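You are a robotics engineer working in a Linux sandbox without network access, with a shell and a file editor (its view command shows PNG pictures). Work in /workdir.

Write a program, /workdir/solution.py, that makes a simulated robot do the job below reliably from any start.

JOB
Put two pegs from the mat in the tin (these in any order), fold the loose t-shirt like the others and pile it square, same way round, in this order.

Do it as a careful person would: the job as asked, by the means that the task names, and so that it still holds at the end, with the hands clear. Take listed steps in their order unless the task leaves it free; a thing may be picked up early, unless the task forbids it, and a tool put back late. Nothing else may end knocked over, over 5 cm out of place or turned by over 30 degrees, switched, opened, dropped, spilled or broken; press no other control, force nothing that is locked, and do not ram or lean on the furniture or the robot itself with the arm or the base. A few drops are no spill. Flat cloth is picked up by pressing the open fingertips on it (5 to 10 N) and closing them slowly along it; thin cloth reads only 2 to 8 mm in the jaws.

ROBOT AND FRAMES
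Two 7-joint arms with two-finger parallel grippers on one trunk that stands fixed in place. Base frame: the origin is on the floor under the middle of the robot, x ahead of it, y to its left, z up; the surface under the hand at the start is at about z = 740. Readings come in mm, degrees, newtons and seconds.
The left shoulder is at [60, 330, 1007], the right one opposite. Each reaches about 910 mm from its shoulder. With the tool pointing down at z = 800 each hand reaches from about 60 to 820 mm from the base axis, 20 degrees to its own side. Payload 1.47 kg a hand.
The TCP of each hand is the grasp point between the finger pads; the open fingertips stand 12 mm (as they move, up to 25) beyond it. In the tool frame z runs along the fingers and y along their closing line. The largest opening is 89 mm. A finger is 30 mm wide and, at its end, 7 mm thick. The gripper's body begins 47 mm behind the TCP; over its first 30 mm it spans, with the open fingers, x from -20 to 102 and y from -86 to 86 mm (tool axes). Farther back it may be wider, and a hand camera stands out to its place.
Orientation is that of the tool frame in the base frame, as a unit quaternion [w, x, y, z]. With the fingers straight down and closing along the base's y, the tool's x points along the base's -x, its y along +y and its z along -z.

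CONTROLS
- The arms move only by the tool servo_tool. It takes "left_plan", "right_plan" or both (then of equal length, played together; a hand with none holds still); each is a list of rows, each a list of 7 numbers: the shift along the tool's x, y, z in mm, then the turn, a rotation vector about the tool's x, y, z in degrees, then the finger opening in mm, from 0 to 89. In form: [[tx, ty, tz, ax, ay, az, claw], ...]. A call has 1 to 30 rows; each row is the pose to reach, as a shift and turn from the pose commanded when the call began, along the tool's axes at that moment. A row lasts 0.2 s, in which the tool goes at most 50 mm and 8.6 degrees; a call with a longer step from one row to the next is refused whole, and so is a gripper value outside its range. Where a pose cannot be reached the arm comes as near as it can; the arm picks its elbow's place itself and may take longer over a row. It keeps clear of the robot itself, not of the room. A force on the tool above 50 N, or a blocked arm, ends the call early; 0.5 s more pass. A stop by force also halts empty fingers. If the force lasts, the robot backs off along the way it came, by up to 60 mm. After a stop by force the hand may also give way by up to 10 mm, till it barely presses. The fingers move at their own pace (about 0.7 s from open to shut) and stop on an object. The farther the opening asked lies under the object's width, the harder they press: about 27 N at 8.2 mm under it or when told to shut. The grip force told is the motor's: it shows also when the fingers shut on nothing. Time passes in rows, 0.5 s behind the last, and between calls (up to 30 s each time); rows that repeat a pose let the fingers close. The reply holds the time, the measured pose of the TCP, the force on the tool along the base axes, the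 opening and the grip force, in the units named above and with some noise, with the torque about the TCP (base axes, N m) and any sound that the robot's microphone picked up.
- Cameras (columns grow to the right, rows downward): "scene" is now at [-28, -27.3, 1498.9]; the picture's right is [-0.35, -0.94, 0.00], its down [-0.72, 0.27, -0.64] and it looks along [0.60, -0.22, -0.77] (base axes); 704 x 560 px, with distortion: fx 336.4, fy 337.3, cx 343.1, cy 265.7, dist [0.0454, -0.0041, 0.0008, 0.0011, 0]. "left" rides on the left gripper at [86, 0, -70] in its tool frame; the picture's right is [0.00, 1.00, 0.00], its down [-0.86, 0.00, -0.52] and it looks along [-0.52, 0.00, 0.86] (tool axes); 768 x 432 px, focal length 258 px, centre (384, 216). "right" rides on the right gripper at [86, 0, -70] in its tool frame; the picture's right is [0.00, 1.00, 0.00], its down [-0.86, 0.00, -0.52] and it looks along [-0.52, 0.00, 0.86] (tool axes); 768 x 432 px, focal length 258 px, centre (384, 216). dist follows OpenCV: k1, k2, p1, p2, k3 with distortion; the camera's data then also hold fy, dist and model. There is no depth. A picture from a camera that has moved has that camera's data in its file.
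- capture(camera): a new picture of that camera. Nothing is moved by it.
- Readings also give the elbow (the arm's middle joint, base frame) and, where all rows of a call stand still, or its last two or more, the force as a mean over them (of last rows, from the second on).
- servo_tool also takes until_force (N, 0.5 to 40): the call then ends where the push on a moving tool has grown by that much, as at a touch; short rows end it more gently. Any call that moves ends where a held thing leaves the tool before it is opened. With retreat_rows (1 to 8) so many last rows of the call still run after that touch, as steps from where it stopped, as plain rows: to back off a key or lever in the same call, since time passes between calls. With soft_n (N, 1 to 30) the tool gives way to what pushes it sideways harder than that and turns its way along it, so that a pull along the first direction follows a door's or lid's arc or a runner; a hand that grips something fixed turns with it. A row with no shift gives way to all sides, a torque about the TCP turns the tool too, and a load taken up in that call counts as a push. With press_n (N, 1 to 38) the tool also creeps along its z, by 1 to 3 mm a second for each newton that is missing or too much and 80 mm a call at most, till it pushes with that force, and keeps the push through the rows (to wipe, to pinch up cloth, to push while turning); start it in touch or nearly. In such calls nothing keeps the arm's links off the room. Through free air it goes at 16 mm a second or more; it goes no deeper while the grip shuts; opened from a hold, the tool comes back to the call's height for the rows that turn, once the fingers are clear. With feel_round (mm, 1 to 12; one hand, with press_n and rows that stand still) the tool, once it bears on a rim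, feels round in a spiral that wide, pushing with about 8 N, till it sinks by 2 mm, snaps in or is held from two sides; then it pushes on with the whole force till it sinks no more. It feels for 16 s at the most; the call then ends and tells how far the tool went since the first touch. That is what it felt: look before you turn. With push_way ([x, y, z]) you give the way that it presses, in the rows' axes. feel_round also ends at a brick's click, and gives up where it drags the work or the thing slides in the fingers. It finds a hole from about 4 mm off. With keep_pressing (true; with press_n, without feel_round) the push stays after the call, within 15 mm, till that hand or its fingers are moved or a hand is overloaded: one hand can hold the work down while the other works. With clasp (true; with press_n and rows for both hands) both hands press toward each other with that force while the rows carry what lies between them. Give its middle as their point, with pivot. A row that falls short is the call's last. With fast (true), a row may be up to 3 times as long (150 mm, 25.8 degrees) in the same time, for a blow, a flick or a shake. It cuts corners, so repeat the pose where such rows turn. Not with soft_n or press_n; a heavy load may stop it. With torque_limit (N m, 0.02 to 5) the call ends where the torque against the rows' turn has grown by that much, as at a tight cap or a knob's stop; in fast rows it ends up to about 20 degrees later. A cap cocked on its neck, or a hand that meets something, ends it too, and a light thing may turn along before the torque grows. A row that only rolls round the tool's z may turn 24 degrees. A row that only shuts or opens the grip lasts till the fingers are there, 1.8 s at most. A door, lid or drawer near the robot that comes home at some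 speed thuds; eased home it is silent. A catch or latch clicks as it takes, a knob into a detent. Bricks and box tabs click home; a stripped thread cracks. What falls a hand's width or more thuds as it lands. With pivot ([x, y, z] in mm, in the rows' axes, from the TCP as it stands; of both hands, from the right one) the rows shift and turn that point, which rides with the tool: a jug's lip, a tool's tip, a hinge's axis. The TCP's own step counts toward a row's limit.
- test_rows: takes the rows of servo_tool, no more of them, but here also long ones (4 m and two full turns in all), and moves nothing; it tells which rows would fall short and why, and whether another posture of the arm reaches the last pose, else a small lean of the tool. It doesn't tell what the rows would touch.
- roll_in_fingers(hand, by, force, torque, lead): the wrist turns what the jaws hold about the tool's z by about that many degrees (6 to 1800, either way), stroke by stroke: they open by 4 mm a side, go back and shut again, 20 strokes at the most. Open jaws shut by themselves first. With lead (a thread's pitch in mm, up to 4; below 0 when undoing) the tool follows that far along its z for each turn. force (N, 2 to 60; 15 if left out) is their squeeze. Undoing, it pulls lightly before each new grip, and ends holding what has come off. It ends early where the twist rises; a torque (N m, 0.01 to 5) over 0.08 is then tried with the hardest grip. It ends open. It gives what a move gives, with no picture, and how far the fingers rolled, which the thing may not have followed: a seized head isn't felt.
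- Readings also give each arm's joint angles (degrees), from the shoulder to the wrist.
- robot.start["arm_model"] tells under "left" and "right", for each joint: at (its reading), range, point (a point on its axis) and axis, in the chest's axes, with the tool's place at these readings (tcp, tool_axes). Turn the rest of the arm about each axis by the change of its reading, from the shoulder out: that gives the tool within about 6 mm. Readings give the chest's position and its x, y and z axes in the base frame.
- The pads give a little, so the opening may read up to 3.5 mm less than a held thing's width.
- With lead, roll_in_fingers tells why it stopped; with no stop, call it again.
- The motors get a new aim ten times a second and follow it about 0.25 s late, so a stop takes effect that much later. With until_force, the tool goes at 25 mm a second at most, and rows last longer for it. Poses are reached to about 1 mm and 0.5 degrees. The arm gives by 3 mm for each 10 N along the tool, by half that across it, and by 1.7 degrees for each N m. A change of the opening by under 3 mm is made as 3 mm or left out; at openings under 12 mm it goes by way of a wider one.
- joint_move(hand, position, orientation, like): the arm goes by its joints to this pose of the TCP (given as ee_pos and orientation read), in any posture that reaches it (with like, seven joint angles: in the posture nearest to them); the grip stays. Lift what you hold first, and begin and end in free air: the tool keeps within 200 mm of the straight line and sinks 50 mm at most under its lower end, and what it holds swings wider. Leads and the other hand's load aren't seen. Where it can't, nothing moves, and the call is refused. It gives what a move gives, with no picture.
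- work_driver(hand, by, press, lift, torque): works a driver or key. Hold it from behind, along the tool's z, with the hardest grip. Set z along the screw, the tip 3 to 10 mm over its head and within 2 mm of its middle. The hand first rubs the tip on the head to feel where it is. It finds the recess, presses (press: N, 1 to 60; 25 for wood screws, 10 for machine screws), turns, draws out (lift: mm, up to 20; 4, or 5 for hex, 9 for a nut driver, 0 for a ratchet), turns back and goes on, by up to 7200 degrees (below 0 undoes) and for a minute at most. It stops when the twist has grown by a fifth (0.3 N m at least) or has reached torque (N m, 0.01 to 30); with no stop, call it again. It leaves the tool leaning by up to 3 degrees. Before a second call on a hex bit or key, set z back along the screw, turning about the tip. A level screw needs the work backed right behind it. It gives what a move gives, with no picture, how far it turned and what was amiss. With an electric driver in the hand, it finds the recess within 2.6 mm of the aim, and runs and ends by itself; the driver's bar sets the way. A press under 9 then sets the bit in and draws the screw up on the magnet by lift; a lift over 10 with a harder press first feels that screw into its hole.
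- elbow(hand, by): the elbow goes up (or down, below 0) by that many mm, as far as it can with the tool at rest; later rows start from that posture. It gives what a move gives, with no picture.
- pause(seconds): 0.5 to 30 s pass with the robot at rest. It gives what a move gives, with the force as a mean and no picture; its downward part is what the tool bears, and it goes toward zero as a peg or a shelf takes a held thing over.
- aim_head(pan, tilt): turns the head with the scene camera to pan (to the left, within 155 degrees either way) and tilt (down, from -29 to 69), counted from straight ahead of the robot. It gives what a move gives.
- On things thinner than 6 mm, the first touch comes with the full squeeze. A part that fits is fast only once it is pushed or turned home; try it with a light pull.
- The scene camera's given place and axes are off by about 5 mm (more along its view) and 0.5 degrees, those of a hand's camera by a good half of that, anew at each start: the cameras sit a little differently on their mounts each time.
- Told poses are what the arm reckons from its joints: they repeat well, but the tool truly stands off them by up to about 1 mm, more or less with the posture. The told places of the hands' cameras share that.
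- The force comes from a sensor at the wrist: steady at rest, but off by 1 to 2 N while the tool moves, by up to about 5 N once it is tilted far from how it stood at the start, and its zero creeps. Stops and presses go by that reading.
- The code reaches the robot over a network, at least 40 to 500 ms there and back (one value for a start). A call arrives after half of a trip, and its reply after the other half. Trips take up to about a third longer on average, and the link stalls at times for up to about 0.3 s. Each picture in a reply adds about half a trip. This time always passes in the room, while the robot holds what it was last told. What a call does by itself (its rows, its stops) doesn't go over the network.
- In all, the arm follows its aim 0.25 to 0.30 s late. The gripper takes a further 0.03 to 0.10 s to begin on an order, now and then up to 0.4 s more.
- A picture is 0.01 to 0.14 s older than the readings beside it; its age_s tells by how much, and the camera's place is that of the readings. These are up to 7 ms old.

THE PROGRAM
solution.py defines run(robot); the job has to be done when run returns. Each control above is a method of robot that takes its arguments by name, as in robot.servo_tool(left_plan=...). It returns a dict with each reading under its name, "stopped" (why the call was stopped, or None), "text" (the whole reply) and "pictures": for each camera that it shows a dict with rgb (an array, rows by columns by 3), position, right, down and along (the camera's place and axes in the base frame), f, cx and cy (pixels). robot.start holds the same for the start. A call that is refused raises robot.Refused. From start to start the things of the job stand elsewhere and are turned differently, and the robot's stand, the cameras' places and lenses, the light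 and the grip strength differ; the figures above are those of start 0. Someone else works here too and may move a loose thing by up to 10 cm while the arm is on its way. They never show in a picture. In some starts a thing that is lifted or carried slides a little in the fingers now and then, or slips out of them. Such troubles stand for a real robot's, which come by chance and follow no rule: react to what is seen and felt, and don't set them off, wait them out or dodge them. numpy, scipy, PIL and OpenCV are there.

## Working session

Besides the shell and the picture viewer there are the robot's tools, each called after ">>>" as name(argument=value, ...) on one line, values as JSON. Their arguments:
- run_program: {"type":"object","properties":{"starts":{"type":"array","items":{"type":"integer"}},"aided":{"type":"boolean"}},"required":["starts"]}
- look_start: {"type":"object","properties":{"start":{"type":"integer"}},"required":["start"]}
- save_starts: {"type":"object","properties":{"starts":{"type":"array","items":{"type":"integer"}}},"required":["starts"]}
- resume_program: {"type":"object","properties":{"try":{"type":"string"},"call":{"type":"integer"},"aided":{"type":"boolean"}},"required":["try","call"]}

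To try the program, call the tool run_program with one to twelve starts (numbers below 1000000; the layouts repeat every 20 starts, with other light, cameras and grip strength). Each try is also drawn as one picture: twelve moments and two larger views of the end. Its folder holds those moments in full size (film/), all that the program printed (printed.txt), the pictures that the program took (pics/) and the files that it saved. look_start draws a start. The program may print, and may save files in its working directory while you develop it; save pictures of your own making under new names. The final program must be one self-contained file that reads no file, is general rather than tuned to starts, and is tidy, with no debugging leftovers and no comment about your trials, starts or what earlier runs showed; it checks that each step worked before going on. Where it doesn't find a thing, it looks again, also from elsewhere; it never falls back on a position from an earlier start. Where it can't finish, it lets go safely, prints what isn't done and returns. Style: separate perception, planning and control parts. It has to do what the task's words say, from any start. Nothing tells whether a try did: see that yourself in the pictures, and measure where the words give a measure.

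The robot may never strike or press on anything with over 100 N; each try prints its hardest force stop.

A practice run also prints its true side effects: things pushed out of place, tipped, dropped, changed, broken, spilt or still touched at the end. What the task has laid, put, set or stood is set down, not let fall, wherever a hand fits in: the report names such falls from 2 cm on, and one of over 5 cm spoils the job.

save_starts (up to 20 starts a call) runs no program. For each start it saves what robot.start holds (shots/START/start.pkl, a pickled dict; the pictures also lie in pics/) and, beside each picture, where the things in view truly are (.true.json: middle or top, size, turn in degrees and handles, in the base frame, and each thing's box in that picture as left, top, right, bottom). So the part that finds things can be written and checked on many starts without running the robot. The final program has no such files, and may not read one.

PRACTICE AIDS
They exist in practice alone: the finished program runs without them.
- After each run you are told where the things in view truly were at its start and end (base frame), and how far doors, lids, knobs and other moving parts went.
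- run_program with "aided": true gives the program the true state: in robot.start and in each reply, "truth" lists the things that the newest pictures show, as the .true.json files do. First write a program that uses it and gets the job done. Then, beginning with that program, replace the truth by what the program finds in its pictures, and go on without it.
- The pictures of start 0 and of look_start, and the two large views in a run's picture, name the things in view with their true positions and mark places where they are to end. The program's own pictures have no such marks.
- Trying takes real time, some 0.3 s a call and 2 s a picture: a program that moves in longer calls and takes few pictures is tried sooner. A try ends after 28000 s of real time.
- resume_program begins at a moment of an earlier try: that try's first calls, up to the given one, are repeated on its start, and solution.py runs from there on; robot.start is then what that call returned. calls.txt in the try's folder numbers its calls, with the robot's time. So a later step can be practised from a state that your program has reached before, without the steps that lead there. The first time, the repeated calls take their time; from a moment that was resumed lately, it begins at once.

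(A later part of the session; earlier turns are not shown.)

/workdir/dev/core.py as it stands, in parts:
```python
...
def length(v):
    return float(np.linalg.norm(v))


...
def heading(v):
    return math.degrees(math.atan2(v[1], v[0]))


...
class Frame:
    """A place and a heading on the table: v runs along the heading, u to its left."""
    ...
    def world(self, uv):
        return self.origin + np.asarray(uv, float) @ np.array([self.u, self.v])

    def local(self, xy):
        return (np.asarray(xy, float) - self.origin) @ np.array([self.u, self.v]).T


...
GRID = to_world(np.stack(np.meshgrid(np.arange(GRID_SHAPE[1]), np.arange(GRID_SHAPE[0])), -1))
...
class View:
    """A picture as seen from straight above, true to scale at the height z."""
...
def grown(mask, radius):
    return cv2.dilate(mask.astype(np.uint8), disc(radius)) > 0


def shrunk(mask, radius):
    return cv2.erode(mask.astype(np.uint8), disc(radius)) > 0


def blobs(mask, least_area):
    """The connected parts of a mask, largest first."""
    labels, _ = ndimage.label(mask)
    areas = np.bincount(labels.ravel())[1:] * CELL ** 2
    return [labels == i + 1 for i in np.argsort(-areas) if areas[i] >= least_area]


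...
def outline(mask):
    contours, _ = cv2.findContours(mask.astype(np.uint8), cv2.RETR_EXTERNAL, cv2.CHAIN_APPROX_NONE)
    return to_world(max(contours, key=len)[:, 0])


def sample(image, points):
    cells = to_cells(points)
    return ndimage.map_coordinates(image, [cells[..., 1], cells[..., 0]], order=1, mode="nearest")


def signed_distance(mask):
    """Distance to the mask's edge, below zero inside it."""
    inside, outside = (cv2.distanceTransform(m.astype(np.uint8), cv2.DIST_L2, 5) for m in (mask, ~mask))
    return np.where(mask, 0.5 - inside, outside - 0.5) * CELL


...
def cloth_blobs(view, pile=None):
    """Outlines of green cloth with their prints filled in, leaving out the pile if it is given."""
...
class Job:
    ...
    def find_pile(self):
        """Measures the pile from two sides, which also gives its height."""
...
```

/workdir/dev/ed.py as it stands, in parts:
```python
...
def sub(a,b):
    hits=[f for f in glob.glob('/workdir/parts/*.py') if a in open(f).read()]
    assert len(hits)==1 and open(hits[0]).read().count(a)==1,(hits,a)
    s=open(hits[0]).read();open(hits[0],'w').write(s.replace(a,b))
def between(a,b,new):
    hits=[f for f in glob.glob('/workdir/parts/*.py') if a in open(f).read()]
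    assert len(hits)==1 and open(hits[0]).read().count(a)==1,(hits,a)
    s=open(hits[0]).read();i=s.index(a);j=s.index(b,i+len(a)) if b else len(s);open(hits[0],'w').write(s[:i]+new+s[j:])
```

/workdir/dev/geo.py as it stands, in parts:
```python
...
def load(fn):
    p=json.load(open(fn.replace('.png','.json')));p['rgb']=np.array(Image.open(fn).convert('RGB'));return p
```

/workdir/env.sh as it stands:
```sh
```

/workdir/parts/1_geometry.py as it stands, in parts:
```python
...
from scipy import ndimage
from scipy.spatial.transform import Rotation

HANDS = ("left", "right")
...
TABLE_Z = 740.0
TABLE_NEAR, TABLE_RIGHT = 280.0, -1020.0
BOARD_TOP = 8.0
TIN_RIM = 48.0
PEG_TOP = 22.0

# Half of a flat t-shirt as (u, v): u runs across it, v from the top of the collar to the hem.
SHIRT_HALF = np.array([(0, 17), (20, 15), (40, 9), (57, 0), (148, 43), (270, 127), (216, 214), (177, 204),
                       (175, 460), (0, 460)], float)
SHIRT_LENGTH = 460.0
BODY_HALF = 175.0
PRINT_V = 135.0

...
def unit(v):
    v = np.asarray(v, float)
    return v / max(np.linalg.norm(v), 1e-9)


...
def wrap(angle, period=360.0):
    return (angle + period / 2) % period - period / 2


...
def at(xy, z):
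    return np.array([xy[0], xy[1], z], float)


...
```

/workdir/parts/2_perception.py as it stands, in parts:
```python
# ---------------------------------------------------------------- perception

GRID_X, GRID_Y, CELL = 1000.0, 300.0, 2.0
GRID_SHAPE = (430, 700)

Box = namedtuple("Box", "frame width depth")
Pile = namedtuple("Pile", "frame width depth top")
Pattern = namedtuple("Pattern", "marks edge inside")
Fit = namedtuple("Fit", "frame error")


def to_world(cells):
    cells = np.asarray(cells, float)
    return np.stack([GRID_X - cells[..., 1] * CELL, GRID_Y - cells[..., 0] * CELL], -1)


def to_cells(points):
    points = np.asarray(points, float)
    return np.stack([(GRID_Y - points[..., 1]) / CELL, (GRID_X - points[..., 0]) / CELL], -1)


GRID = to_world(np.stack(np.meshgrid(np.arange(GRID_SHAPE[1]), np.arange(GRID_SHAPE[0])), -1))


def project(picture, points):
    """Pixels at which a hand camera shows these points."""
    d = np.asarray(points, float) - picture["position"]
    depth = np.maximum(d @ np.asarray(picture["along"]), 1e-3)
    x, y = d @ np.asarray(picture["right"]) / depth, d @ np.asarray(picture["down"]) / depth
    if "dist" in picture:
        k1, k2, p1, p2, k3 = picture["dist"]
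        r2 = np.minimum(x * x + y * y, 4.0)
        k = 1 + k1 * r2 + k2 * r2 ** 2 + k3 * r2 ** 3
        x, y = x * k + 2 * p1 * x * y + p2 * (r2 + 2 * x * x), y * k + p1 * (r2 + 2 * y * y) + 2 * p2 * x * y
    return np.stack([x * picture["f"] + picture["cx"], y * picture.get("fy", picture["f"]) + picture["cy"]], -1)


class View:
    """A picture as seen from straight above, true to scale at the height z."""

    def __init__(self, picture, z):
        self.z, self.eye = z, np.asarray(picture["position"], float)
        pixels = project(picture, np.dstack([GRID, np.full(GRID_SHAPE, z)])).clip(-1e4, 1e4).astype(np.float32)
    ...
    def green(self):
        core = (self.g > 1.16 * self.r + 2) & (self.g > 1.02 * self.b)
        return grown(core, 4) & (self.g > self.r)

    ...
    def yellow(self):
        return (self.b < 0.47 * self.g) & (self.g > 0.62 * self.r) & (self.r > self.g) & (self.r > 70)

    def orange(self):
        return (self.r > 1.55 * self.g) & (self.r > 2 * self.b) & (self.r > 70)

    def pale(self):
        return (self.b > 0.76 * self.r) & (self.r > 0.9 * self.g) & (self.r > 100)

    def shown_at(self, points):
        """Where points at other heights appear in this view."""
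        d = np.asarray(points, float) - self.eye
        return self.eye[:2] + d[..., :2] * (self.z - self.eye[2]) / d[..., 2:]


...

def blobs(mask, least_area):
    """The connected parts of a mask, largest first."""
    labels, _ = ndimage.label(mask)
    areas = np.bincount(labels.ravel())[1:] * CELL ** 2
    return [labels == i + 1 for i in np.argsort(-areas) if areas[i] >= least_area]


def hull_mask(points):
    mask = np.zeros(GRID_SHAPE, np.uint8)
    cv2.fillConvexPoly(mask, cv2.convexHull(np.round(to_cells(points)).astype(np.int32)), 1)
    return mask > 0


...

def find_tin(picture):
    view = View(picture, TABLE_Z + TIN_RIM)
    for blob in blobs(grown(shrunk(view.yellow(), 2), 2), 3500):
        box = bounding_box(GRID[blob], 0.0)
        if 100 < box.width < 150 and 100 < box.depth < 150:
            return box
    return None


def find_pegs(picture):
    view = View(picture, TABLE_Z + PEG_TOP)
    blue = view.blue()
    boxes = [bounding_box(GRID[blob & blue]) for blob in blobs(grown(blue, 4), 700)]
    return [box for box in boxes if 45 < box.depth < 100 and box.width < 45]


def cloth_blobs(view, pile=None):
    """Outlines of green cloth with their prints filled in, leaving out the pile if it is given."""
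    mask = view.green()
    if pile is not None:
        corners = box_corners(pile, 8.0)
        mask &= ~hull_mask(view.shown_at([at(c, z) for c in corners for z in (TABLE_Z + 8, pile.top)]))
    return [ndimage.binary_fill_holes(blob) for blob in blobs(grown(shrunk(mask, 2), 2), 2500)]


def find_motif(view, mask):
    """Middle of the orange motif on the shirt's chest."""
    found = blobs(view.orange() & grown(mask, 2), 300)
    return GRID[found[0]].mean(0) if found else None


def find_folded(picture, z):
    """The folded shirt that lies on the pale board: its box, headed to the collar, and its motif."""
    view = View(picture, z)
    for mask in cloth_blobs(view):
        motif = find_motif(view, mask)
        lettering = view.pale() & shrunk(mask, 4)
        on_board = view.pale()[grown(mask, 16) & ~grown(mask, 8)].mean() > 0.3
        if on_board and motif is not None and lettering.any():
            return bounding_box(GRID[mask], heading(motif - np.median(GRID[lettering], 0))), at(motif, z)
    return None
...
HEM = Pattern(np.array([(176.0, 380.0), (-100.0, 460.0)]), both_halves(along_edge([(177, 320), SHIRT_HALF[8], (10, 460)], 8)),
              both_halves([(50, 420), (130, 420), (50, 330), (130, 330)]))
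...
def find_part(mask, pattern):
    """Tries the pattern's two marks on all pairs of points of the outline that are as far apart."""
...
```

View /workdir/pics/t.jpg

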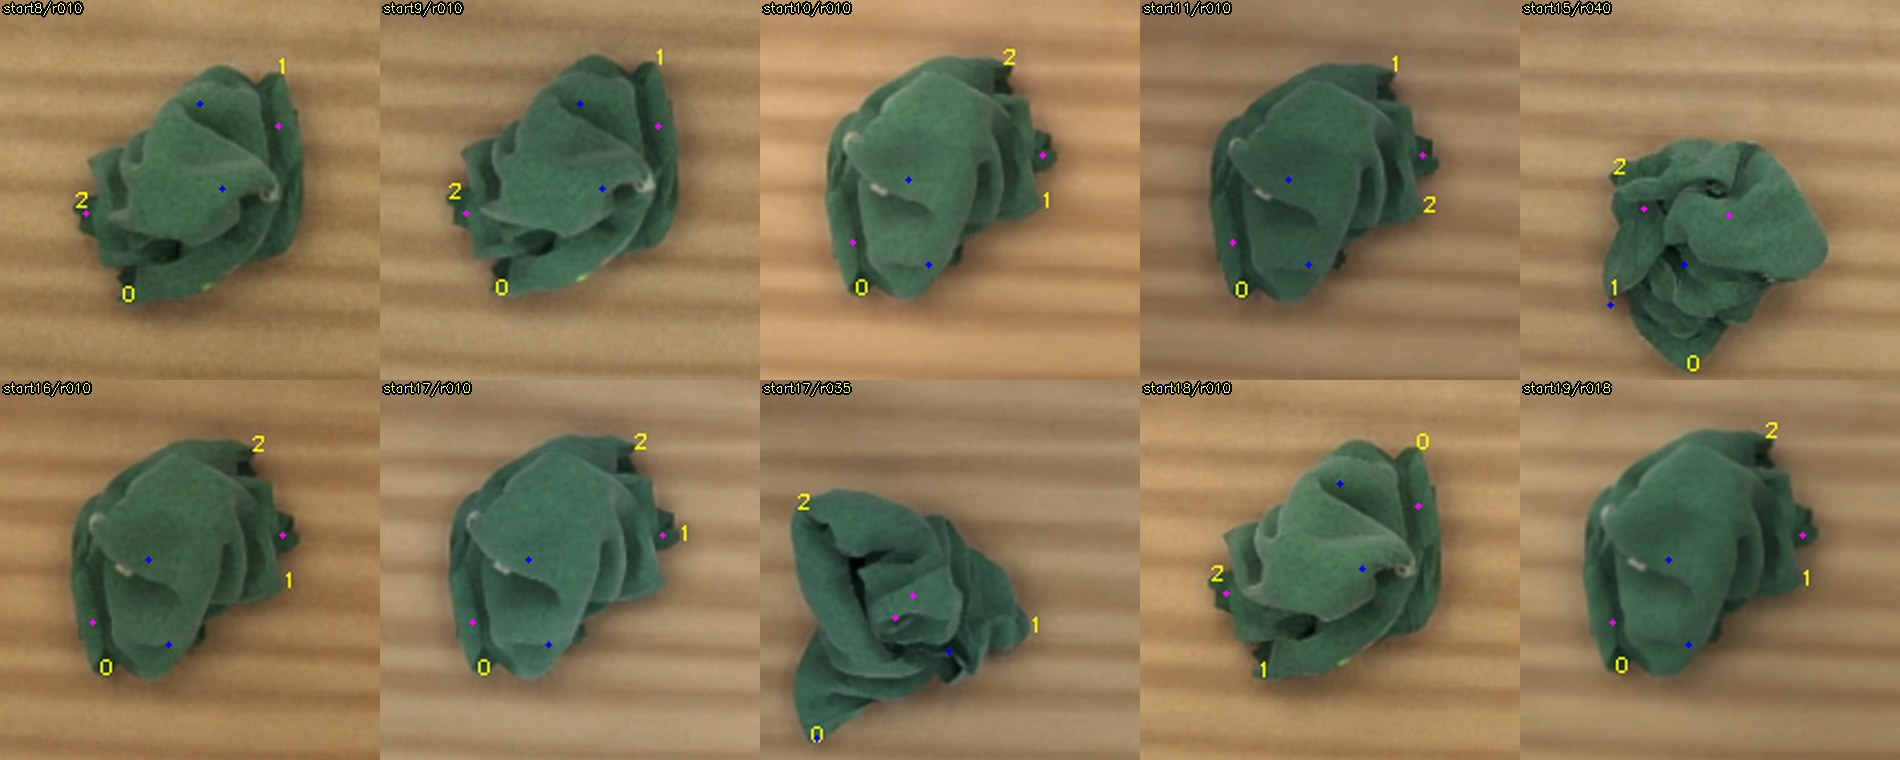

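```bash
cd /workdir && . ./env.sh && cat > tmp/heap.py <<'E'
import glob,json,numpy as np
from core import *
from geo import load
def loose(mask,r):
    bulk=grown(shrunk(mask,r),r);d=signed_distance(bulk)
    ends=blobs(mask&(d>2),20)
    return [(GRID[e][np.argmax(d[e])],e.sum()*4) for e in ends[:3]]
def hem(mask):
    e=outline(mask);a,b=(e[np.argmax(e@d)] for d in([1,1],[1,-1]))
    f=Frame((a+b)/2,heading(a-b)-90);u,v=f.local(e).T
    w=length(a-b)
    top=(np.abs(u)<w/2-25)&(v>-100);side=(v<-25)&(v>-90)
    return int(w),int(f.angle),int(v[top].min(initial=0)),int(v[top].max(initial=0)),int(np.abs(u[side]).min(initial=999)),int(np.abs(u[side]).max(initial=0))
for f in sorted(glob.glob('/workdir/runs/008_start*/r*_spread.png'),key=lambda f:(f.split('_start')[0],int(f.split('_start')[1].split('/')[0]),f)):
    p=load(f);t=p['truth']
    v=View(p,744);c=np.array(t['own_corners'])[:,:2]
    m=min(cloth_blobs(v),key=lambda b:length(GRID[b].mean(0)-t['centre'][:2]))
    if t['lies_open']>0.25:
        e=outline(m);a,b=(e[np.argmax(e@d)] for d in([1,1],[1,-1]))
        print(f[18:-11],'T' if min(length(a-c[0])+length(b-c[1]),length(a-c[1])+length(b-c[0]))<70 else '-',hem(m));continue
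    print(f[18:-11],'heap',[[(int(np.linalg.norm(c-q,axis=1).min()),'hHsS'[np.linalg.norm(c-q,axis=1).argmin()],int(a)) for q,a in loose(m,r)[:2]] for r in (18,24,30)])
E
python3 tmp/heap.py | sed "s/'//g;s/, /,/g" | paste - - | cut -c1-260
cat > tmp/col.py <<'E'
import glob,json,numpy as np
from core import *
from geo import load
for s in range(20):
    f=sorted(glob.glob(f'/workdir/runs/00[78]_start{s}/r*find_pile.png'))[-1];p=load(f);v=View(p,748)
    b=[t for t in p['all'] if 'board' in t['name']][0];F=Frame(b['centre'][:2],b['yaw']+90)
    g=lambda uv:np.median([[sample(c,F.world(np.array([q],float)))[0] for c in(v.r,v.g,v.b)] for q in uv],0)
    o=[]
    for n,uv in (('tab',[(145,k) for k in range(-100,100,10)]),('brd',[(k,-146) for k in range(-60,60,10)]),('grn',[(70,k) for k in range(-20,60,10)])):
        c=g(uv);o.append(f'{n} {c[0]:.0f} g/r {c[1]/c[0]:.2f} b/r {c[2]/c[0]:.2f}')
    print(s,*o)
E
python3 tmp/col.py
```

```text
start8/r010 heap [[(49,S,88),(81,s,56)],[(81,s,168),(49,S,144)],[(81,s,296),(12,s,184)]]	start8/r017 T (332,-3,-7,4,168,174)
start8/r020 T (328,0,-3,6,170,173)	start9/r010 heap [[(57,S,84),(73,s,48)],[(73,s,120),(57,S,100)],[(73,s,236),(57,S,188)]]
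start9/r017 T (344,1,-3,4,175,178)	start9/r020 - (36,-9,0,0,25,55)
start9/r027 - (251,-10,-1,12,120,202)	start9/r034 - (627,-6,-99,16,0,331)
start9/r038 T (298,10,-6,6,151,185)	start9/r045 - (341,-20,-2,43,152,259)
start10/r010 heap [[(45,S,52),(10,s,24)],[(10,s,168),(45,S,88)],[(10,s,224),(45,S,144)]]	start10/r017 - (349,-16,0,39,160,253)
start10/r021 T (326,4,-3,4,157,179)	start10/r028 - (250,-16,0,13,118,238)
start10/r032 T (338,2,-2,5,166,177)	start10/r035 T (328,-2,-4,5,164,181)
start11/r010 heap [[(49,S,52),(80,s,36)],[(49,S,108),(14,s,92)],[(14,s,156),(47,S,144)]]	start11/r017 T (337,-5,0,9,162,182)
start11/r020 T (332,0,0,26,172,176)	start12/r010 heap [[(45,S,56),(13,s,40)],[(13,s,148),(45,S,92)],[(13,s,212),(45,S,148)]]
start12/r017 - (349,-17,0,38,159,261)	start12/r021 T (318,3,-4,4,165,172)
start12/r028 T (334,-3,0,14,163,178)	start12/r035 - (341,-20,-98,41,135,243)
start12/r042 - (344,-17,-99,35,155,265)	start12/r046 T (337,4,0,6,167,175)
start13/r010 heap [[(41,S,76),(83,s,52)],[(83,s,136),(15,s,128)],[(83,s,228),(15,s,188)]]	start13/r017 T (334,-4,-2,5,170,179)
start13/r020 T (316,0,-10,8,168,176)	start14/r011 heap [[(43,S,104),(83,s,64)],[(83,s,176),(17,s,140)],[(83,s,336),(43,S,216)]]
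start14/r018 T (334,0,-3,5,167,176)	start14/r021 T (330,-1,-2,7,169,176)
start15/r010 heap [[(49,S,80),(14,s,48)],[(49,S,164),(14,s,84)],[(49,S,200),(79,s,196)]]	start15/r017 heap [[(17,S,84)],[(17,S,196),(16,s,60)],[(17,S,304),(115,H,276)]]
start15/r024 - (346,-22,-99,42,149,267)	start15/r031 - (345,-18,-98,40,157,258)
start15/r035 T (333,5,-8,5,159,176)	start15/r040 heap [[(10,h,48)],[(10,h,68)],[(10,h,136),(89,h,60)]]
start16/r010 heap [[(45,S,56),(82,s,24)],[(12,s,84),(45,S,72)],[(12,s,148),(45,S,136)]]	start16/r017 - (345,-17,0,39,157,256)
start16/r021 T (322,2,-6,3,162,175)	start16/r028 T (336,-4,-6,16,163,174)
start16/r035 - (248,-15,-97,19,101,219)	start16/r042 - (339,-18,-99,35,148,267)
start16/r046 T (330,3,-1,5,160,178)	start17/r010 heap [[(45,S,60),(13,s,48)],[(45,S,116),(13,s,80)],[(13,s,160),(45,S,148)]]
start17/r017 - (348,-18,0,37,161,261)	start17/r021 T (300,3,-11,0,156,169)
start17/r028 T (331,4,0,23,168,183)	start17/r035 heap [[(7,H,28)],[(7,H,172),(74,h,20)],[(7,H,276),(74,h,156)]]
start17/r042 - (499,-22,-99,62,152,258)	start17/r049 - (242,-1,-4,51,125,176)
start18/r010 heap [[(53,S,108),(19,s,40)],[(53,S,140),(19,s,140)],[(53,S,204),(19,s,200)]]	start18/r017 T (338,-4,0,6,171,181)
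start18/r020 T (344,0,-1,21,172,177)	start19/r018 heap [[(43,S,48),(90,s,32)],[(43,S,108),(11,s,92)],[(11,s,160),(43,S,144)]]
start19/r025 - (357,-16,0,40,163,268)	start19/r029 T (328,3,-4,3,167,178)
start19/r030 T (323,5,-1,3,167,174)	start19/r033 - (28,-8,0,0,21,78)
start19/r040 - (350,-18,-4,40,155,268)	start19/r047 - (357,-19,0,38,159,277)
start19/r051 T (340,2,-4,0,167,182)	
0 tab 193 g/r 0.79 b/r 0.53 brd 193 g/r 0.95 b/r 0.83 grn 68 g/r 1.58 b/r 1.10
1 tab 214 g/r 0.81 b/r 0.54 brd 234 g/r 0.97 b/r 0.84 grn 78 g/r 1.61 b/r 1.11
2 tab 190 g/r 0.84 b/r 0.62 brd 175 g/r 0.99 b/r 0.93 grn 74 g/r 1.65 b/r 1.27
3 tab 188 g/r 0.83 b/r 0.57 brd 182 g/r 0.99 b/r 0.88 grn 70 g/r 1.68 b/r 1.19
4 tab 185 g/r 0.81 b/r 0.56 brd 189 g/r 0.97 b/r 0.86 grn 71 g/r 1.61 b/r 1.18
5 tab 158 g/r 0.77 b/r 0.54 brd 165 g/r 0.94 b/r 0.84 grn 54 g/r 1.56 b/r 1.14
6 tab 157 g/r 0.80 b/r 0.57 brd 163 g/r 0.95 b/r 0.88 grn 59 g/r 1.63 b/r 1.21
7 tab 170 g/r 0.79 b/r 0.55 brd 184 g/r 0.95 b/r 0.84 grn 56 g/r 1.58 b/r 1.13
8 tab 173 g/r 0.82 b/r 0.55 brd 185 g/r 0.98 b/r 0.84 grn 60 g/r 1.66 b/r 1.15
9 tab 160 g/r 0.83 b/r 0.58 brd 180 g/r 0.96 b/r 0.86 grn 57 g/r 1.69 b/r 1.24
10 tab 179 g/r 0.79 b/r 0.55 brd 180 g/r 0.94 b/r 0.84 grn 62 g/r 1.58 b/r 1.14
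11 tab 176 g/r 0.82 b/r 0.59 brd 183 g/r 0.98 b/r 0.92 grn 65 g/r 1.65 b/r 1.25
12 tab 178 g/r 0.86 b/r 0.64 brd 188 g/r 1.03 b/r 0.97 grn 60 g/r 1.74 b/r 1.33
13 tab 161 g/r 0.81 b/r 0.57 brd 142 g/r 0.98 b/r 0.89 grn 60 g/r 1.63 b/r 1.20
14 tab 141 g/r 0.79 b/r 0.55 brd 146 g/r 0.96 b/r 0.85 grn 48 g/r 1.65 b/r 1.17
15 tab 182 g/r 0.82 b/r 0.58 brd 198 g/r 0.99 b/r 0.91 grn 68 g/r 1.68 b/r 1.24
16 tab 152 g/r 0.78 b/r 0.51 brd 160 g/r 0.96 b/r 0.81 grn 53 g/r 1.61 b/r 1.10
17 tab 181 g/r 0.85 b/r 0.63 brd 201 g/r 1.01 b/r 0.96 grn 64 g/r 1.72 b/r 1.34
18 tab 182 g/r 0.81 b/r 0.55 brd 184 g/r 0.96 b/r 0.85 grn 65 g/r 1.61 b/r 1.14
19 tab 147 g/r 0.82 b/r 0.59 brd 145 g/r 1.00 b/r 0.91 grn 48 g/r 1.71 b/r 1.25
```

```bash
cd /workdir && . ./env.sh && cat dev/ed.py && cp -r parts tmp/parts_v3
python3 - <<'E'
from ed import sub, between
G='parts/1_geometry.py';P='parts/2_perception.py'
s=open(G).read()
s=s.replace("TABLE_NEAR, TABLE_RIGHT = 280.0, -1020.0\n","TABLE_NEAR, TABLE_LEFT, TABLE_RIGHT = 280.0, 175.0, -1020.0\n")
s=s.replace("PEG_TOP = 22.0\n","PEG_TOP = 22.0\nPEG_SIZE = np.array([18.0, 74.0])\n")
s=s.replace("(216, 214), (177, 204),\n                       (175, 460), (0, 460)], float)\nSHIRT_LENGTH = 460.0\nBODY_HALF = 175.0\n","(216, 214), (177, 204),\n                       (174, 475), (0, 475)], float)\nNECK, SLEEVE_TIP, SLEEVE_FOOT, ARMPIT, HEM_END = SHIRT_HALF[[3, 5, 6, 7, 8]]\n")
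s=s.replace('''

# ---------------------------------------------------------------- perception''','')
s=s.rstrip()+'''


Box = namedtuple("Box", "frame width depth")


def box_corners(box, margin=0.0):
    half = np.array([box.width / 2 + margin, box.depth / 2 + margin])
    return box.frame.world(half * [(-1, -1), (1, -1), (1, 1), (-1, 1)])


def gap_to(box, points):
    """How far points lie outside a box."""
    beyond = np.abs(box.frame.local(points)) - (box.width / 2, box.depth / 2)
    return np.linalg.norm(np.maximum(beyond, 0), axis=-1)


def bounding_box(points, near_angle=None):
    """Smallest rectangle round the points, headed along its long side or nearest to a given angle."""
    centre, (depth, width), angle = cv2.minAreaRect(np.asarray(points, np.float32))
    turns = int(width > depth) if near_angle is None else round((near_angle - angle) / 90.0)
    if turns % 2:
        depth, width = width, depth
    return Box(Frame(centre, wrap(angle + 90.0 * turns)), width, depth)


def bulk_box(points, near_angle):
    """The rectangle that the points fill, leaving out small ends that stick out."""
    def box_at(angle):
        frame = Frame((0, 0), angle)
        low, high = np.percentile(frame.local(points), [1, 99], axis=0)
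        return Box(Frame(frame.world((low + high) / 2), wrap(angle)), *((high - low) / 0.98))

    return min((box_at(near_angle + turn) for turn in np.arange(-20, 20.1, 0.5)), key=lambda box: box.width * box.depth)


'''
open(G,'w').write(s)
print(open(P).read()[:200])
E
cat > tmp/len.py <<'E'
import glob,json,numpy as np
from core import *
from geo import load
for s,n in ((8,20),(10,35),(11,20),(13,20),(14,21),(18,20)):
    p=load(glob.glob(f'/workdir/runs/008_start{s}/r{n:03d}*.png')[0]);t=p['truth'];v=View(p,744)
    m=min(cloth_blobs(v),key=lambda b:length(GRID[b].mean(0)-t['centre'][:2]))
    f=find_part(m,HEM).frame;u,w=f.local(outline(m)).T
    print(s,'top',w.min().round(),'N',f.local(t['neck'][:2]).round(),np.round(f.local(np.array(t['own_corners'])[:,:2])).tolist(),[(int(u[np.argmax(k*u)]),int(w[np.argmax(k*u)])) for k in(1,-1)],'armpit',[int(w[k*u>190].max()) for k in(1,-1)],'half',[int((k*u[abs(w-330)<30]).max()) for k in(1,-1)], 'sh109',[int(w[(abs(k*u-109)<3)].min()) for k in(1,-1)])
E
python3 tmp/len.py
```

```text
import glob
def sub(a,b):
    hits=[f for f in glob.glob('/workdir/parts/*.py') if a in open(f).read()]
    assert len(hits)==1 and open(hits[0]).read().count(a)==1,(hits,a)
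    s=open(hits[0]).read();open(hits[0],'w').write(s.replace(a,b))
def between(a,b,new):
    hits=[f for f in glob.glob('/workdir/parts/*.py') if a in open(f).read()]
    assert len(hits)==1 and open(hits[0]).read().count(a)==1,(hits,a)
    s=open(hits[0]).read();i=s.index(a);j=s.index(b,i+len(a)) if b else len(s);open(hits[0],'w').write(s[:i]+new+s[j:])
# ---------------------------------------------------------------- perception

GRID_X, GRID_Y, CELL = 1000.0, 300.0, 2.0
GRID_SHAPE = (430, 700)

Box = namedtuple("Box", "frame width depth")
Pile = na
8 top -39.0 N [  7. -17.] [[160.0, 455.0], [-163.0, 453.0], [-213.0, 49.0], [259.0, 87.0]] [(269, 96), (-232, 65)] armpit [172, 151] half [171, 174] sh109 [-1, -1]
10 top -27.0 N [-14. -14.] [[166.0, 448.0], [-167.0, 442.0], [-190.0, 96.0], [188.0, 103.0]] [(208, 103), (-222, 73)] armpit [136, 162] half [171, 175] sh109 [17, -6]
11 top -28.0 N [ 8. -6.] [[166.0, 450.0], [-150.0, 443.0], [-243.0, 92.0], [251.0, 81.0]] [(262, 84), (-251, 94)] armpit [179, 162] half [174, 173] sh109 [0, 8]
13 top -4.0 N [11. 11.] [[156.0, 465.0], [-156.0, 451.0], [-160.0, 95.0], [186.0, 122.0]] [(229, 135), (-212, 154)] armpit [188, 165] half [176, 173] sh109 [19, 9]
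14 top -31.0 N [ -4. -12.] [[164.0, 458.0], [-162.0, 456.0], [-199.0, 56.0], [159.0, 50.0]] [(217, 53), (-222, 64)] armpit [139, 138] half [174, 171] sh109 [0, 1]
18 top -43.0 N [  4. -26.] [[171.0, 448.0], [-166.0, 441.0], [-215.0, 43.0], [259.0, 63.0]] [(275, 73), (-230, 63)] armpit [170, 143] half [176, 174] sh109 [-20, -6]
```

```bash
cd /workdir && . ./env.sh && sed -i 's/(148, 43), (270, 127)/(148, 43), (268, 120)/; s/(174, 475), (0, 475)/(174, 490), (0, 490)/' parts/1_geometry.py && python3 - <<'E'
from ed import sub, between
sub('''Box = namedtuple("Box", "frame width depth")
Pile = namedtuple("Pile", "frame width depth top")
Pattern = namedtuple("Pattern", "marks edge inside")''','''Pile = namedtuple("Pile", "frame width depth top")
Pattern = namedtuple("Pattern", "edge inside")''')
sub('''np.arange(GRID_SHAPE[0])), -1))
''','''np.arange(GRID_SHAPE[0])), -1))
ON_TABLE = (GRID[..., 0] > TABLE_NEAR + 4) & (GRID[..., 1] > TABLE_RIGHT + 6) & (GRID[..., 1] < TABLE_LEFT - 6)
''')
sub("(self.b > 0.76 * self.r)","(self.b > 0.74 * self.r)")
sub('''def blobs(mask, least_area):''','''def opened(mask, radius):
    return grown(shrunk(mask, radius), radius)


def blobs(mask, least_area):''')
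between('''def bounding_box(points, near_angle=None):
    """Smallest rectangle round the points, headed along its long side or nearest to a given angle."""
    centre, (depth, width), angle = cv2.minAreaRect(np.asarray(points, np.float32))
    turns = int(width > depth) if near_angle is None else round((near_angle - angle) / 90.0)
    if turns % 2:
        depth, width = width, depth
    return Box(Frame(centre, wrap(angle + 90.0 * turns)), width + CELL''',None,'''def find_tin(picture):
    view = View(picture, TABLE_Z + TIN_RIM)
    for blob in blobs(opened(view.yellow(), 2), 3500):
        box = bounding_box(GRID[blob], 0.0)
        if 100 < box.width < 150 and 100 < box.depth < 150:
            return box
    return None


def peg_among(points):
    """Which of the points lie in the peg-sized window that holds the most of them."""
    windows = []
    for angle in range(0, 180, 5):
        local = Frame((0, 0), angle).local(points)
        inside = (np.abs(local[None] - local[::3, None]) <= PEG_SIZE / 2 + 3).all(-1)
        windows.append(inside[inside.sum(1).argmax()])
    return max(windows, key=np.sum)


def find_pegs(picture):
    """Takes one peg after the other out of what is blue, so that pegs that touch are told apart."""
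    blue = View(picture, TABLE_Z + PEG_TOP).blue() & ON_TABLE
    pegs = []
    for blob in blobs(grown(blue, 4), 700):
        points = GRID[blob & blue]
        while 400 < len(points) * CELL ** 2 < 8000:
            peg = bounding_box(points[peg_among(points)])
            pegs.append(peg)
            points = points[gap_to(peg, points) > 3]
    return [peg for peg in pegs if peg.depth > 45]


def cloth_blobs(view, pile=None):
    """Outlines of green cloth with their prints filled in, leaving out the pile if it is given."""
    mask = view.green()
    if pile is not None:
        corners = box_corners(pile, 12.0)
        mask &= ~hull_mask(view.shown_at([at(c, z) for c in corners for z in (TABLE_Z + BOARD_TOP, pile.top)]))
    return [ndimage.binary_fill_holes(blob) for blob in blobs(opened(mask, 2), 2500)]


def find_motif(view, mask):
    """Middle of the orange motif on the shirt's chest."""
    found = blobs(view.orange() & grown(mask, 2), 300)
    return GRID[found[0]].mean(0) if found else None


def find_folded(picture, z):
    """The folded shirt that lies on the pale board: its box, headed to the collar, and its motif."""
    view = View(picture, z)
    for mask in cloth_blobs(view):
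        motif = find_motif(view, mask)
        lettering = view.pale() & shrunk(mask, 4)
        on_board = (view.pale() & ON_TABLE)[grown(mask, 16) & ~grown(mask, 8)].mean() > 0.3
        if on_board and motif is not None and lettering.any():
            return bulk_box(GRID[mask], heading(motif - np.median(GRID[lettering], 0))), at(motif, z)
    return None


def find_board(picture, near):
    """The pale board under the pile, headed like the frame `near`, which has to be roughly on it."""
    view = View(picture, TABLE_Z + BOARD_TOP)
    cloth = ndimage.binary_fill_holes(opened(view.green(), 2))
    around = (np.linalg.norm(GRID - near.origin, axis=2) < 330) & ON_TABLE & ~cloth
    margins = [blob for blob in blobs(opened(view.pale() & around, 2), 500) if (blob & grown(cloth, 14)).any()]
    box = bounding_box(GRID[np.any(margins, 0)], near.angle) if margins else None
    return box if box and 200 < box.width < 300 and 260 < box.depth < 360 else None


def crossing(eyes, points):
    """The point nearest to the lines of sight from the eyes through the points."""
    normals = [np.eye(3) - np.outer(unit(p - e), unit(p - e)) for e, p in zip(eyes, points)]
    return np.linalg.solve(sum(normals), sum(n @ e for n, e in zip(normals, eyes)))


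def tip_at(mask, point, radius=40.0):
    """A point of the outline with the direction that leads into the cloth."""
    cloth = GRID[mask]
    return point, unit(cloth[np.linalg.norm(cloth - point, axis=1) < radius].mean(0) - point)


def loose_ends(mask):
    """The tips of the narrow parts that stick out of the cloth, largest first."""
    beyond = signed_distance(opened(mask, 24))
    tips = [GRID[end][np.argmax(beyond[end])] for end in blobs(mask & (beyond > 2), 20)]
    return [tip_at(mask, tip) for tip in tips or outline(mask)[::80]]


def farthest_tip(mask, origin):
    edge = outline(mask)
    return tip_at(mask, edge[np.argmax(np.linalg.norm(edge - origin, axis=1))])


def outermost(mask, outward):
    edge = outline(mask)
    reach = edge @ unit(outward)
    return edge[reach > reach.max() - 3].mean(0)


def find_hem(mask):
    """The shirt's frame if the far end of the cloth is straight and square and as wide as its hem."""
    left, right = outermost(mask, (1, 1)), outermost(mask, (1, -1))
    end, half = Frame((left + right) / 2, heading(left - right) - 90), length(left - right) / 2
    u, v = end.local(outline(mask)).T
    edge, flanks = v[(np.abs(u) < half - 25) & (v > -100)], np.abs(u[(v < -30) & (v > -90)])
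    if 140 < half < 190 and abs(end.angle) < 14 and edge.size and flanks.size:
        if -20 < edge.min() and edge.max() < 32 and 140 < flanks.min() and flanks.max() < 196:
            return Frame(end.world((0, np.median(edge) - HEM_END[1])), end.angle)
    return None


def both_halves(points):
    points = np.asarray(points, float)
    return np.vstack([points * [-1, 1], points])


def along_edge(corners, count):
    return np.vstack([np.linspace(a, b, count) for a, b in zip(corners, corners[1:])])


def flank_pattern(side):
    """A sleeve and the side seam below it."""
    edge = np.vstack([along_edge([(205, 80), SLEEVE_TIP, SLEEVE_FOOT, ARMPIT], 5), along_edge([(177, 220), (175, 390)], 12)])
    return Pattern(edge * (side, 1), np.array([(200, 150), (150, 120), (140, 260), (155, 340)]) * (side, 1))


BODY = Pattern(both_halves(np.vstack([along_edge([*SHIRT_HALF[1:4], (110, 25)], 3), along_edge([(176, 230), HEM_END, (10, 490)], 9)])),
               both_halves([(60, v) for v in (80, 180, 280, 380)]))


def misfit(distance, pattern, poses):
    """Mean gap between a pattern and the cloth's outline; a pose is the place of the pattern's middle and its angle."""
    turn = np.radians(poses[:, 2:])

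    def gaps(points):
        u, v = (points - pattern.edge.mean(0)).T
        x, y = poses[:, :1] + v * np.cos(turn) - u * np.sin(turn), poses[:, 1:2] + v * np.sin(turn) + u * np.cos(turn)
        return sample(distance, np.stack([x, y], -1))

    return np.minimum(np.abs(gaps(pattern.edge)), 12).mean(1) + np.clip(gaps(pattern.inside), 0, 20).mean(1)


def fit_pattern(mask, pattern, frames):
    """The shirt's frame, near one of those given, in which the pattern fits the outline best, and the misfit."""
    distance, middle = signed_distance(mask), pattern.edge.mean(0)
    guesses = np.array([[*frame.world(middle), frame.angle] for frame in frames])
    steps = np.stack(np.meshgrid(*[np.arange(-2, 3)] * 3), -1).reshape(-1, 3) * [1, 1, 0.3]
    fits = []
    for pose in guesses[np.argsort(misfit(distance, pattern, guesses))[:8]]:
        for size in (4, 4, 2, 1, 0.5):
            poses = pose + steps * size
            errors = misfit(distance, pattern, poses)
            pose = poses[np.argmin(errors)]
        fits.append((errors.min(), tuple(pose)))
    error, (x, y, angle) = min(fits)
    return Fit(Frame(Frame((x, y), angle).world(-middle), wrap(angle)), error)


def find_flank(mask, side):
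    """Tries the armpit and a point of the side seam on all pairs of points of the outline that are as far apart."""
    edge = outline(mask)[::2]
    pairs = np.argwhere(np.abs(np.linalg.norm(edge[None] - edge[:, None], axis=2) - 176) < 2.5)
    seams = [Frame(edge[a], heading(edge[b] - edge[a])) for a, b in pairs]
    frames = [Frame(seam.world(-ARMPIT * (side, 1)), seam.angle) for seam in seams]
    return fit_pattern(mask, flank_pattern(side), frames) if frames else Fit(None, math.inf)


def is_face_up(view, mask, frame):
    motif = find_motif(view, mask)
    return motif is not None and length(frame.local(motif) - (0, PRINT_V)) < 45


''')
sub("from scipy.spatial.transform import Rotation\n","from scipy.spatial.transform import Rotation\n")
E
cat dev/build.sh; sh dev/build.sh; cat > tmp/chk.py <<'E'
import glob,json,numpy as np,time
src=open('/workdir/parts/1_geometry.py').read()+open('/workdir/parts/2_perception.py').read();exec(src)
from geo import load
def F(f): return None if f is None else (f.origin.round().tolist(),round(f.angle,1))
for s,n in ((8,20),(10,35),(11,20),(13,20),(14,21),(18,20),(8,17),(12,28),(17,21),(9,38)):
    p=load(glob.glob(f'/workdir/runs/008_start{s}/r{n:03d}*.png')[0]);t=p['truth'];v=View(p,744)
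    m=min(cloth_blobs(v),key=lambda b:length(GRID[b].mean(0)-t['centre'][:2]))
    h=find_hem(m);b=fit_pattern(m,BODY,[h]);print(s,n,F(h),F(b.frame),round(b.error,1),b.frame.local(t['neck'][:2]).round())
for f in sorted(glob.glob('/workdir/runs/011_start*/r00[3-9]*.png'))+sorted(glob.glob('/workdir/runs/008_start*/r*find_pile.png'))[1::2]:
    p=load(f);b=[t for t in p['all'] if 'board' in t['name']][0];T=Frame(b['centre'][:2],b['yaw']+90);r=find_board(p,Frame(T.origin+(20,40),T.angle+10))
    top=max([t for t in p['all'] if 'folded' in t['name']],key=lambda t:t['centre'][2]);P=Frame(top['centre'][:2],top['yaw']+90);q=find_folded(p,780)[0]
    print(f[14:30],r and (T.local(r.frame.origin).round().tolist(),round(r.frame.angle-T.angle,1),int(r.width),int(r.depth)),P.local(q.frame.origin).round().tolist(),round(q.frame.angle-P.angle,1),int(q.width),int(q.depth))
t0=time.time();E=[]
for f in sorted(glob.glob('/workdir/runs/008_start*/l*_peg*.png')):
    p=load(f);tr=[t for t in p['all'] if t['name']=='peg'];pg=find_pegs(p)
    e=[min((round(length(g.frame.origin-t['centre'][:2])),round(wrap(g.frame.angle-t['yaw'],180))) for t in tr) for g in pg]
    if len(pg)!=2 or max(x[0] for x in e)>7 or max(abs(x[1]) for x in e)>6: print(f[18:],e)
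print(time.time()-t0)
E
python3 tmp/chk.py
```

```text
cat /workdir/parts/[1-5]_*.py > /workdir/dev/core.py
8 20 ([282.0, -331.0], 0.3) ([283.0, -327.0], -0.1) 2.5 [ 6. 13.]
10 35 ([289.0, -310.0], -1.6) ([290.0, -334.0], 0.3) 3.3 [-5. 15.]
11 20 ([255.0, -369.0], 2.2) ([258.0, -374.0], 2.3) 3.0 [ 2. 24.]
13 20 ([225.0, -402.0], 1.4) ([227.0, -419.0], 3.3) 5.5 [ 5. 40.]
14 21 ([284.0, -313.0], -1.4) ([284.0, -319.0], -0.9) 1.8 [-7. 18.]
18 20 ([267.0, -352.0], 1.2) ([267.0, -374.0], 3.6) 3.4 [7. 6.]
8 17 ([155.0, -347.0], -3.5) ([155.0, -349.0], -3.4) 10.8 [ 23. 284.]
12 28 ([176.0, -293.0], -3.0) ([176.0, -319.0], -0.5) 11.0 [ -9. 240.]
17 21 ([136.0, -301.0], 4.0) ([138.0, -309.0], 4.8) 12.1 [-55. 311.]
9 38 ([161.0, -410.0], 11.6) ([155.0, -381.0], 8.4) 12.0 [-68. 266.]
011_start12/r003 ([1.0, 2.0], -0.2, 251, 311) [-2.0, 2.0] 12.2 222 247
011_start13/r003 ([2.0, -4.0], -0.3, 249, 310) [1.0, -5.0] -1.3 207 230
011_start16/r003 ([-1.0, 0.0], 0.2, 244, 304) [-1.0, -1.0] -2.5 204 226
011_start16/r004 ([-1.0, 0.0], -0.1, 245, 304) [-0.0, -2.0] -2.2 204 226
008_start10/r009 ([2.0, -1.0], 0.3, 249, 310) [1.0, -2.0] -1.1 206 228
008_start11/r009 ([2.0, -2.0], -0.7, 248, 307) [1.0, -5.0] -2.4 205 226
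008_start12/r009 ([1.0, 1.0], -0.1, 250, 310) [-2.0, 1.0] 9.9 219 242
008_start13/r009 ([2.0, -4.0], -0.3, 249, 309) [0.0, -5.0] -0.1 206 228
008_start14/r010 ([2.0, -5.0], -0.5, 248, 308) [1.0, -6.0] -2.3 205 227
008_start15/r009 ([-2.0, 2.0], -0.2, 249, 308) [-2.0, 0.0] -2.4 207 229
008_start16/r009 ([-1.0, -0.0], 0.2, 244, 303) [-1.0, -2.0] -1.2 203 224
008_start17/r009 ([-1.0, 2.0], 0.2, 252, 313) [-1.0, 1.0] 1.6 211 234
008_start18/r009 ([1.0, 4.0], -0.7, 252, 313) [-1.0, 2.0] -2.2 209 231
008_start19/r017 ([1.0, 4.0], -0.5, 256, 317) [-1.0, 2.0] 2.2 214 239
008_start8/r009_ ([-2.0, 4.0], 0.1, 250, 310) [-2.0, 2.0] -1.3 207 230
008_start9/r009_ ([3.0, 9.0], 0.3, 254, 315) [1.0, 6.0] 0.3 211 235
start10/l003_lay_peg.png [(44, -4), (4, -1)]
start10/l006_lay_peg.png [(34, -6), (3, 1)]
start11/l003_lay_peg.png [(40, 0), (2, 2)]
start11/l006_lay_peg.png [(43, 3), (3, 0)]
start12/l003_lay_peg.png [(32, -9), (85, -44), (2, 1)]
start12/l006_lay_peg.png [(39, -9), (91, -54), (1, 0)]
start13/l003_lay_peg.png [(40, -3), (3, 3)]
start13/l006_lay_peg.png [(33, -2), (97, 56), (4, -3)]
start14/l003_lay_peg.png [(36, -4), (13, 0)]
start14/l004_lay_peg.png [(39, 1), (14, 0)]
start14/l007_lay_peg.png [(34, 2), (2, 1)]
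start15/l003_lay_peg.png [(31, 2), (2, 2)]
start15/l006_lay_peg.png [(37, -2), (5, -2)]
start16/l003_lay_peg.png [(36, 2), (4, 2)]
start16/l006_lay_peg.png [(38, -1), (5, -1)]
start17/l003_lay_peg.png [(39, -4), (2, -2)]
start17/l006_lay_peg.png [(37, -1), (5, 0)]
start18/l003_lay_peg.png [(37, 4), (5, 2)]
start18/l005_take_peg.png [(13, -1), (6, -1)]
start18/l006_lay_peg.png [(39, 5), (104, -56), (12, 1)]
start19/l003_put_pegs.png [(21, -53), (5, -1)]
start19/l004_put_pegs.png [(8, 0), (11, -2)]
start19/l005_put_pegs.png [(17, -53), (5, 0)]
start19/l006_put_pegs.png [(21, -29), (7, 2)]
start19/l007_put_pegs.png [(18, -29), (6, 0)]
start19/l008_put_pegs.png [(8, 0), (12, -1)]
start19/l009_put_pegs.png [(21, -53), (6, 1)]
start19/l010_put_pegs.png [(21, -53), (5, -1)]
start19/l011_put_pegs.png [(21, -53), (6, 1)]
start19/l012_put_pegs.png [(8, 0), (14, 0)]
start19/l013_put_pegs.png [(20, -53), (5, -1)]
start19/l014_put_pegs.png [(21, -48), (6, 0)]
start19/l015_put_pegs.png [(21, -53), (5, -1)]
start8/l003_lay_peg.png [(33, 0), (95, 51), (4, 1)]
start8/l004_put_pegs.png [(9, 0), (4, 0)]
start8/l005_take_peg.png [(12, 0), (5, 0)]
start8/l006_lay_peg.png [(39, 1), (6, 0)]
start8/l007_put_pegs.png [(9, 0), (8, 1)]
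start9/l003_lay_peg.png [(39, 0), (4, 5)]
start9/l006_lay_peg.png [(35, 1), (3, -2)]
15.818895816802979
```

```bash
cd /workdir && . ./env.sh && python3 - <<'E'
from ed import sub, between
between('def peg_among(points):','def find_pegs','''def peg_among(points):
    """Which of the points lie in the peg-sized window that holds the most of them and cuts through the fewest."""
    windows = []
    for angle in range(0, 180, 5):
        local = Frame((0, 0), angle).local(points)
        beyond = (np.abs(local[None] - local[::3, None]) - PEG_SIZE / 2).max(-1)
        scores = 3 * (beyond < 3).sum(1) - 2 * (beyond < 9).sum(1)
        windows.append((scores.max(), beyond[scores.argmax()] < 3))
    return max(windows, key=lambda window: window[0])[1]


''')
sub('''    return min((box_at(near_angle + turn) for turn in np.arange(-20, 20.1, 0.5)), key=lambda box: box.width * box.depth)''',
'''    rough = bounding_box(points, near_angle).frame.angle
    return min((box_at(rough + turn) for turn in np.arange(-15, 15.1, 0.5)), key=lambda box: box.width * box.depth)''')
E
python3 tmp/chk.py | grep -v lay_peg | tail -n +11
```

```text
011_start12/r003 ([1.0, 2.0], -0.2, 251, 311) [-0.0, 1.0] -1.9 210 232
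011_start13/r003 ([2.0, -4.0], -0.3, 249, 310) [1.0, -5.0] -1.0 207 230
011_start16/r003 ([-1.0, 0.0], 0.2, 244, 304) [-1.0, -1.0] -1.3 203 226
011_start16/r004 ([-1.0, 0.0], -0.1, 245, 304) [-0.0, -2.0] -2.3 204 226
008_start10/r009 ([2.0, -1.0], 0.3, 249, 310) [1.0, -2.0] -1.4 206 228
008_start11/r009 ([2.0, -2.0], -0.7, 248, 307) [1.0, -5.0] -2.1 205 226
008_start12/r009 ([1.0, 1.0], -0.1, 250, 310) [-0.0, -0.0] -1.4 210 231
008_start13/r009 ([2.0, -4.0], -0.3, 249, 309) [0.0, -5.0] 0.0 206 228
008_start14/r010 ([2.0, -5.0], -0.5, 248, 308) [1.0, -6.0] -2.4 205 227
008_start15/r009 ([-2.0, 2.0], -0.2, 249, 308) [-2.0, 0.0] -2.3 207 229
008_start16/r009 ([-1.0, -0.0], 0.2, 244, 303) [-1.0, -2.0] -1.3 203 224
008_start17/r009 ([-1.0, 2.0], 0.2, 252, 313) [-1.0, 1.0] -1.3 210 232
008_start18/r009 ([1.0, 4.0], -0.7, 252, 313) [-1.0, 2.0] -2.5 209 231
008_start19/r017 ([1.0, 4.0], -0.5, 256, 317) [0.0, 2.0] -1.5 214 237
008_start8/r009_ ([-2.0, 4.0], 0.1, 250, 310) [-3.0, 2.0] -0.5 207 230
008_start9/r009_ ([3.0, 9.0], 0.3, 254, 315) [2.0, 6.0] -1.2 212 234
start18/l005_take_peg.png [(13, -1), (6, -1)]
start19/l004_put_pegs.png [(8, 0), (11, -2)]
start19/l008_put_pegs.png [(8, 0), (12, -1)]
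start19/l012_put_pegs.png [(8, 0), (14, 0)]
start8/l004_put_pegs.png [(9, 0), (4, 0)]
start8/l005_take_peg.png [(12, 0), (5, 0)]
start8/l007_put_pegs.png [(9, 0), (8, 1)]
27.99269700050354
```

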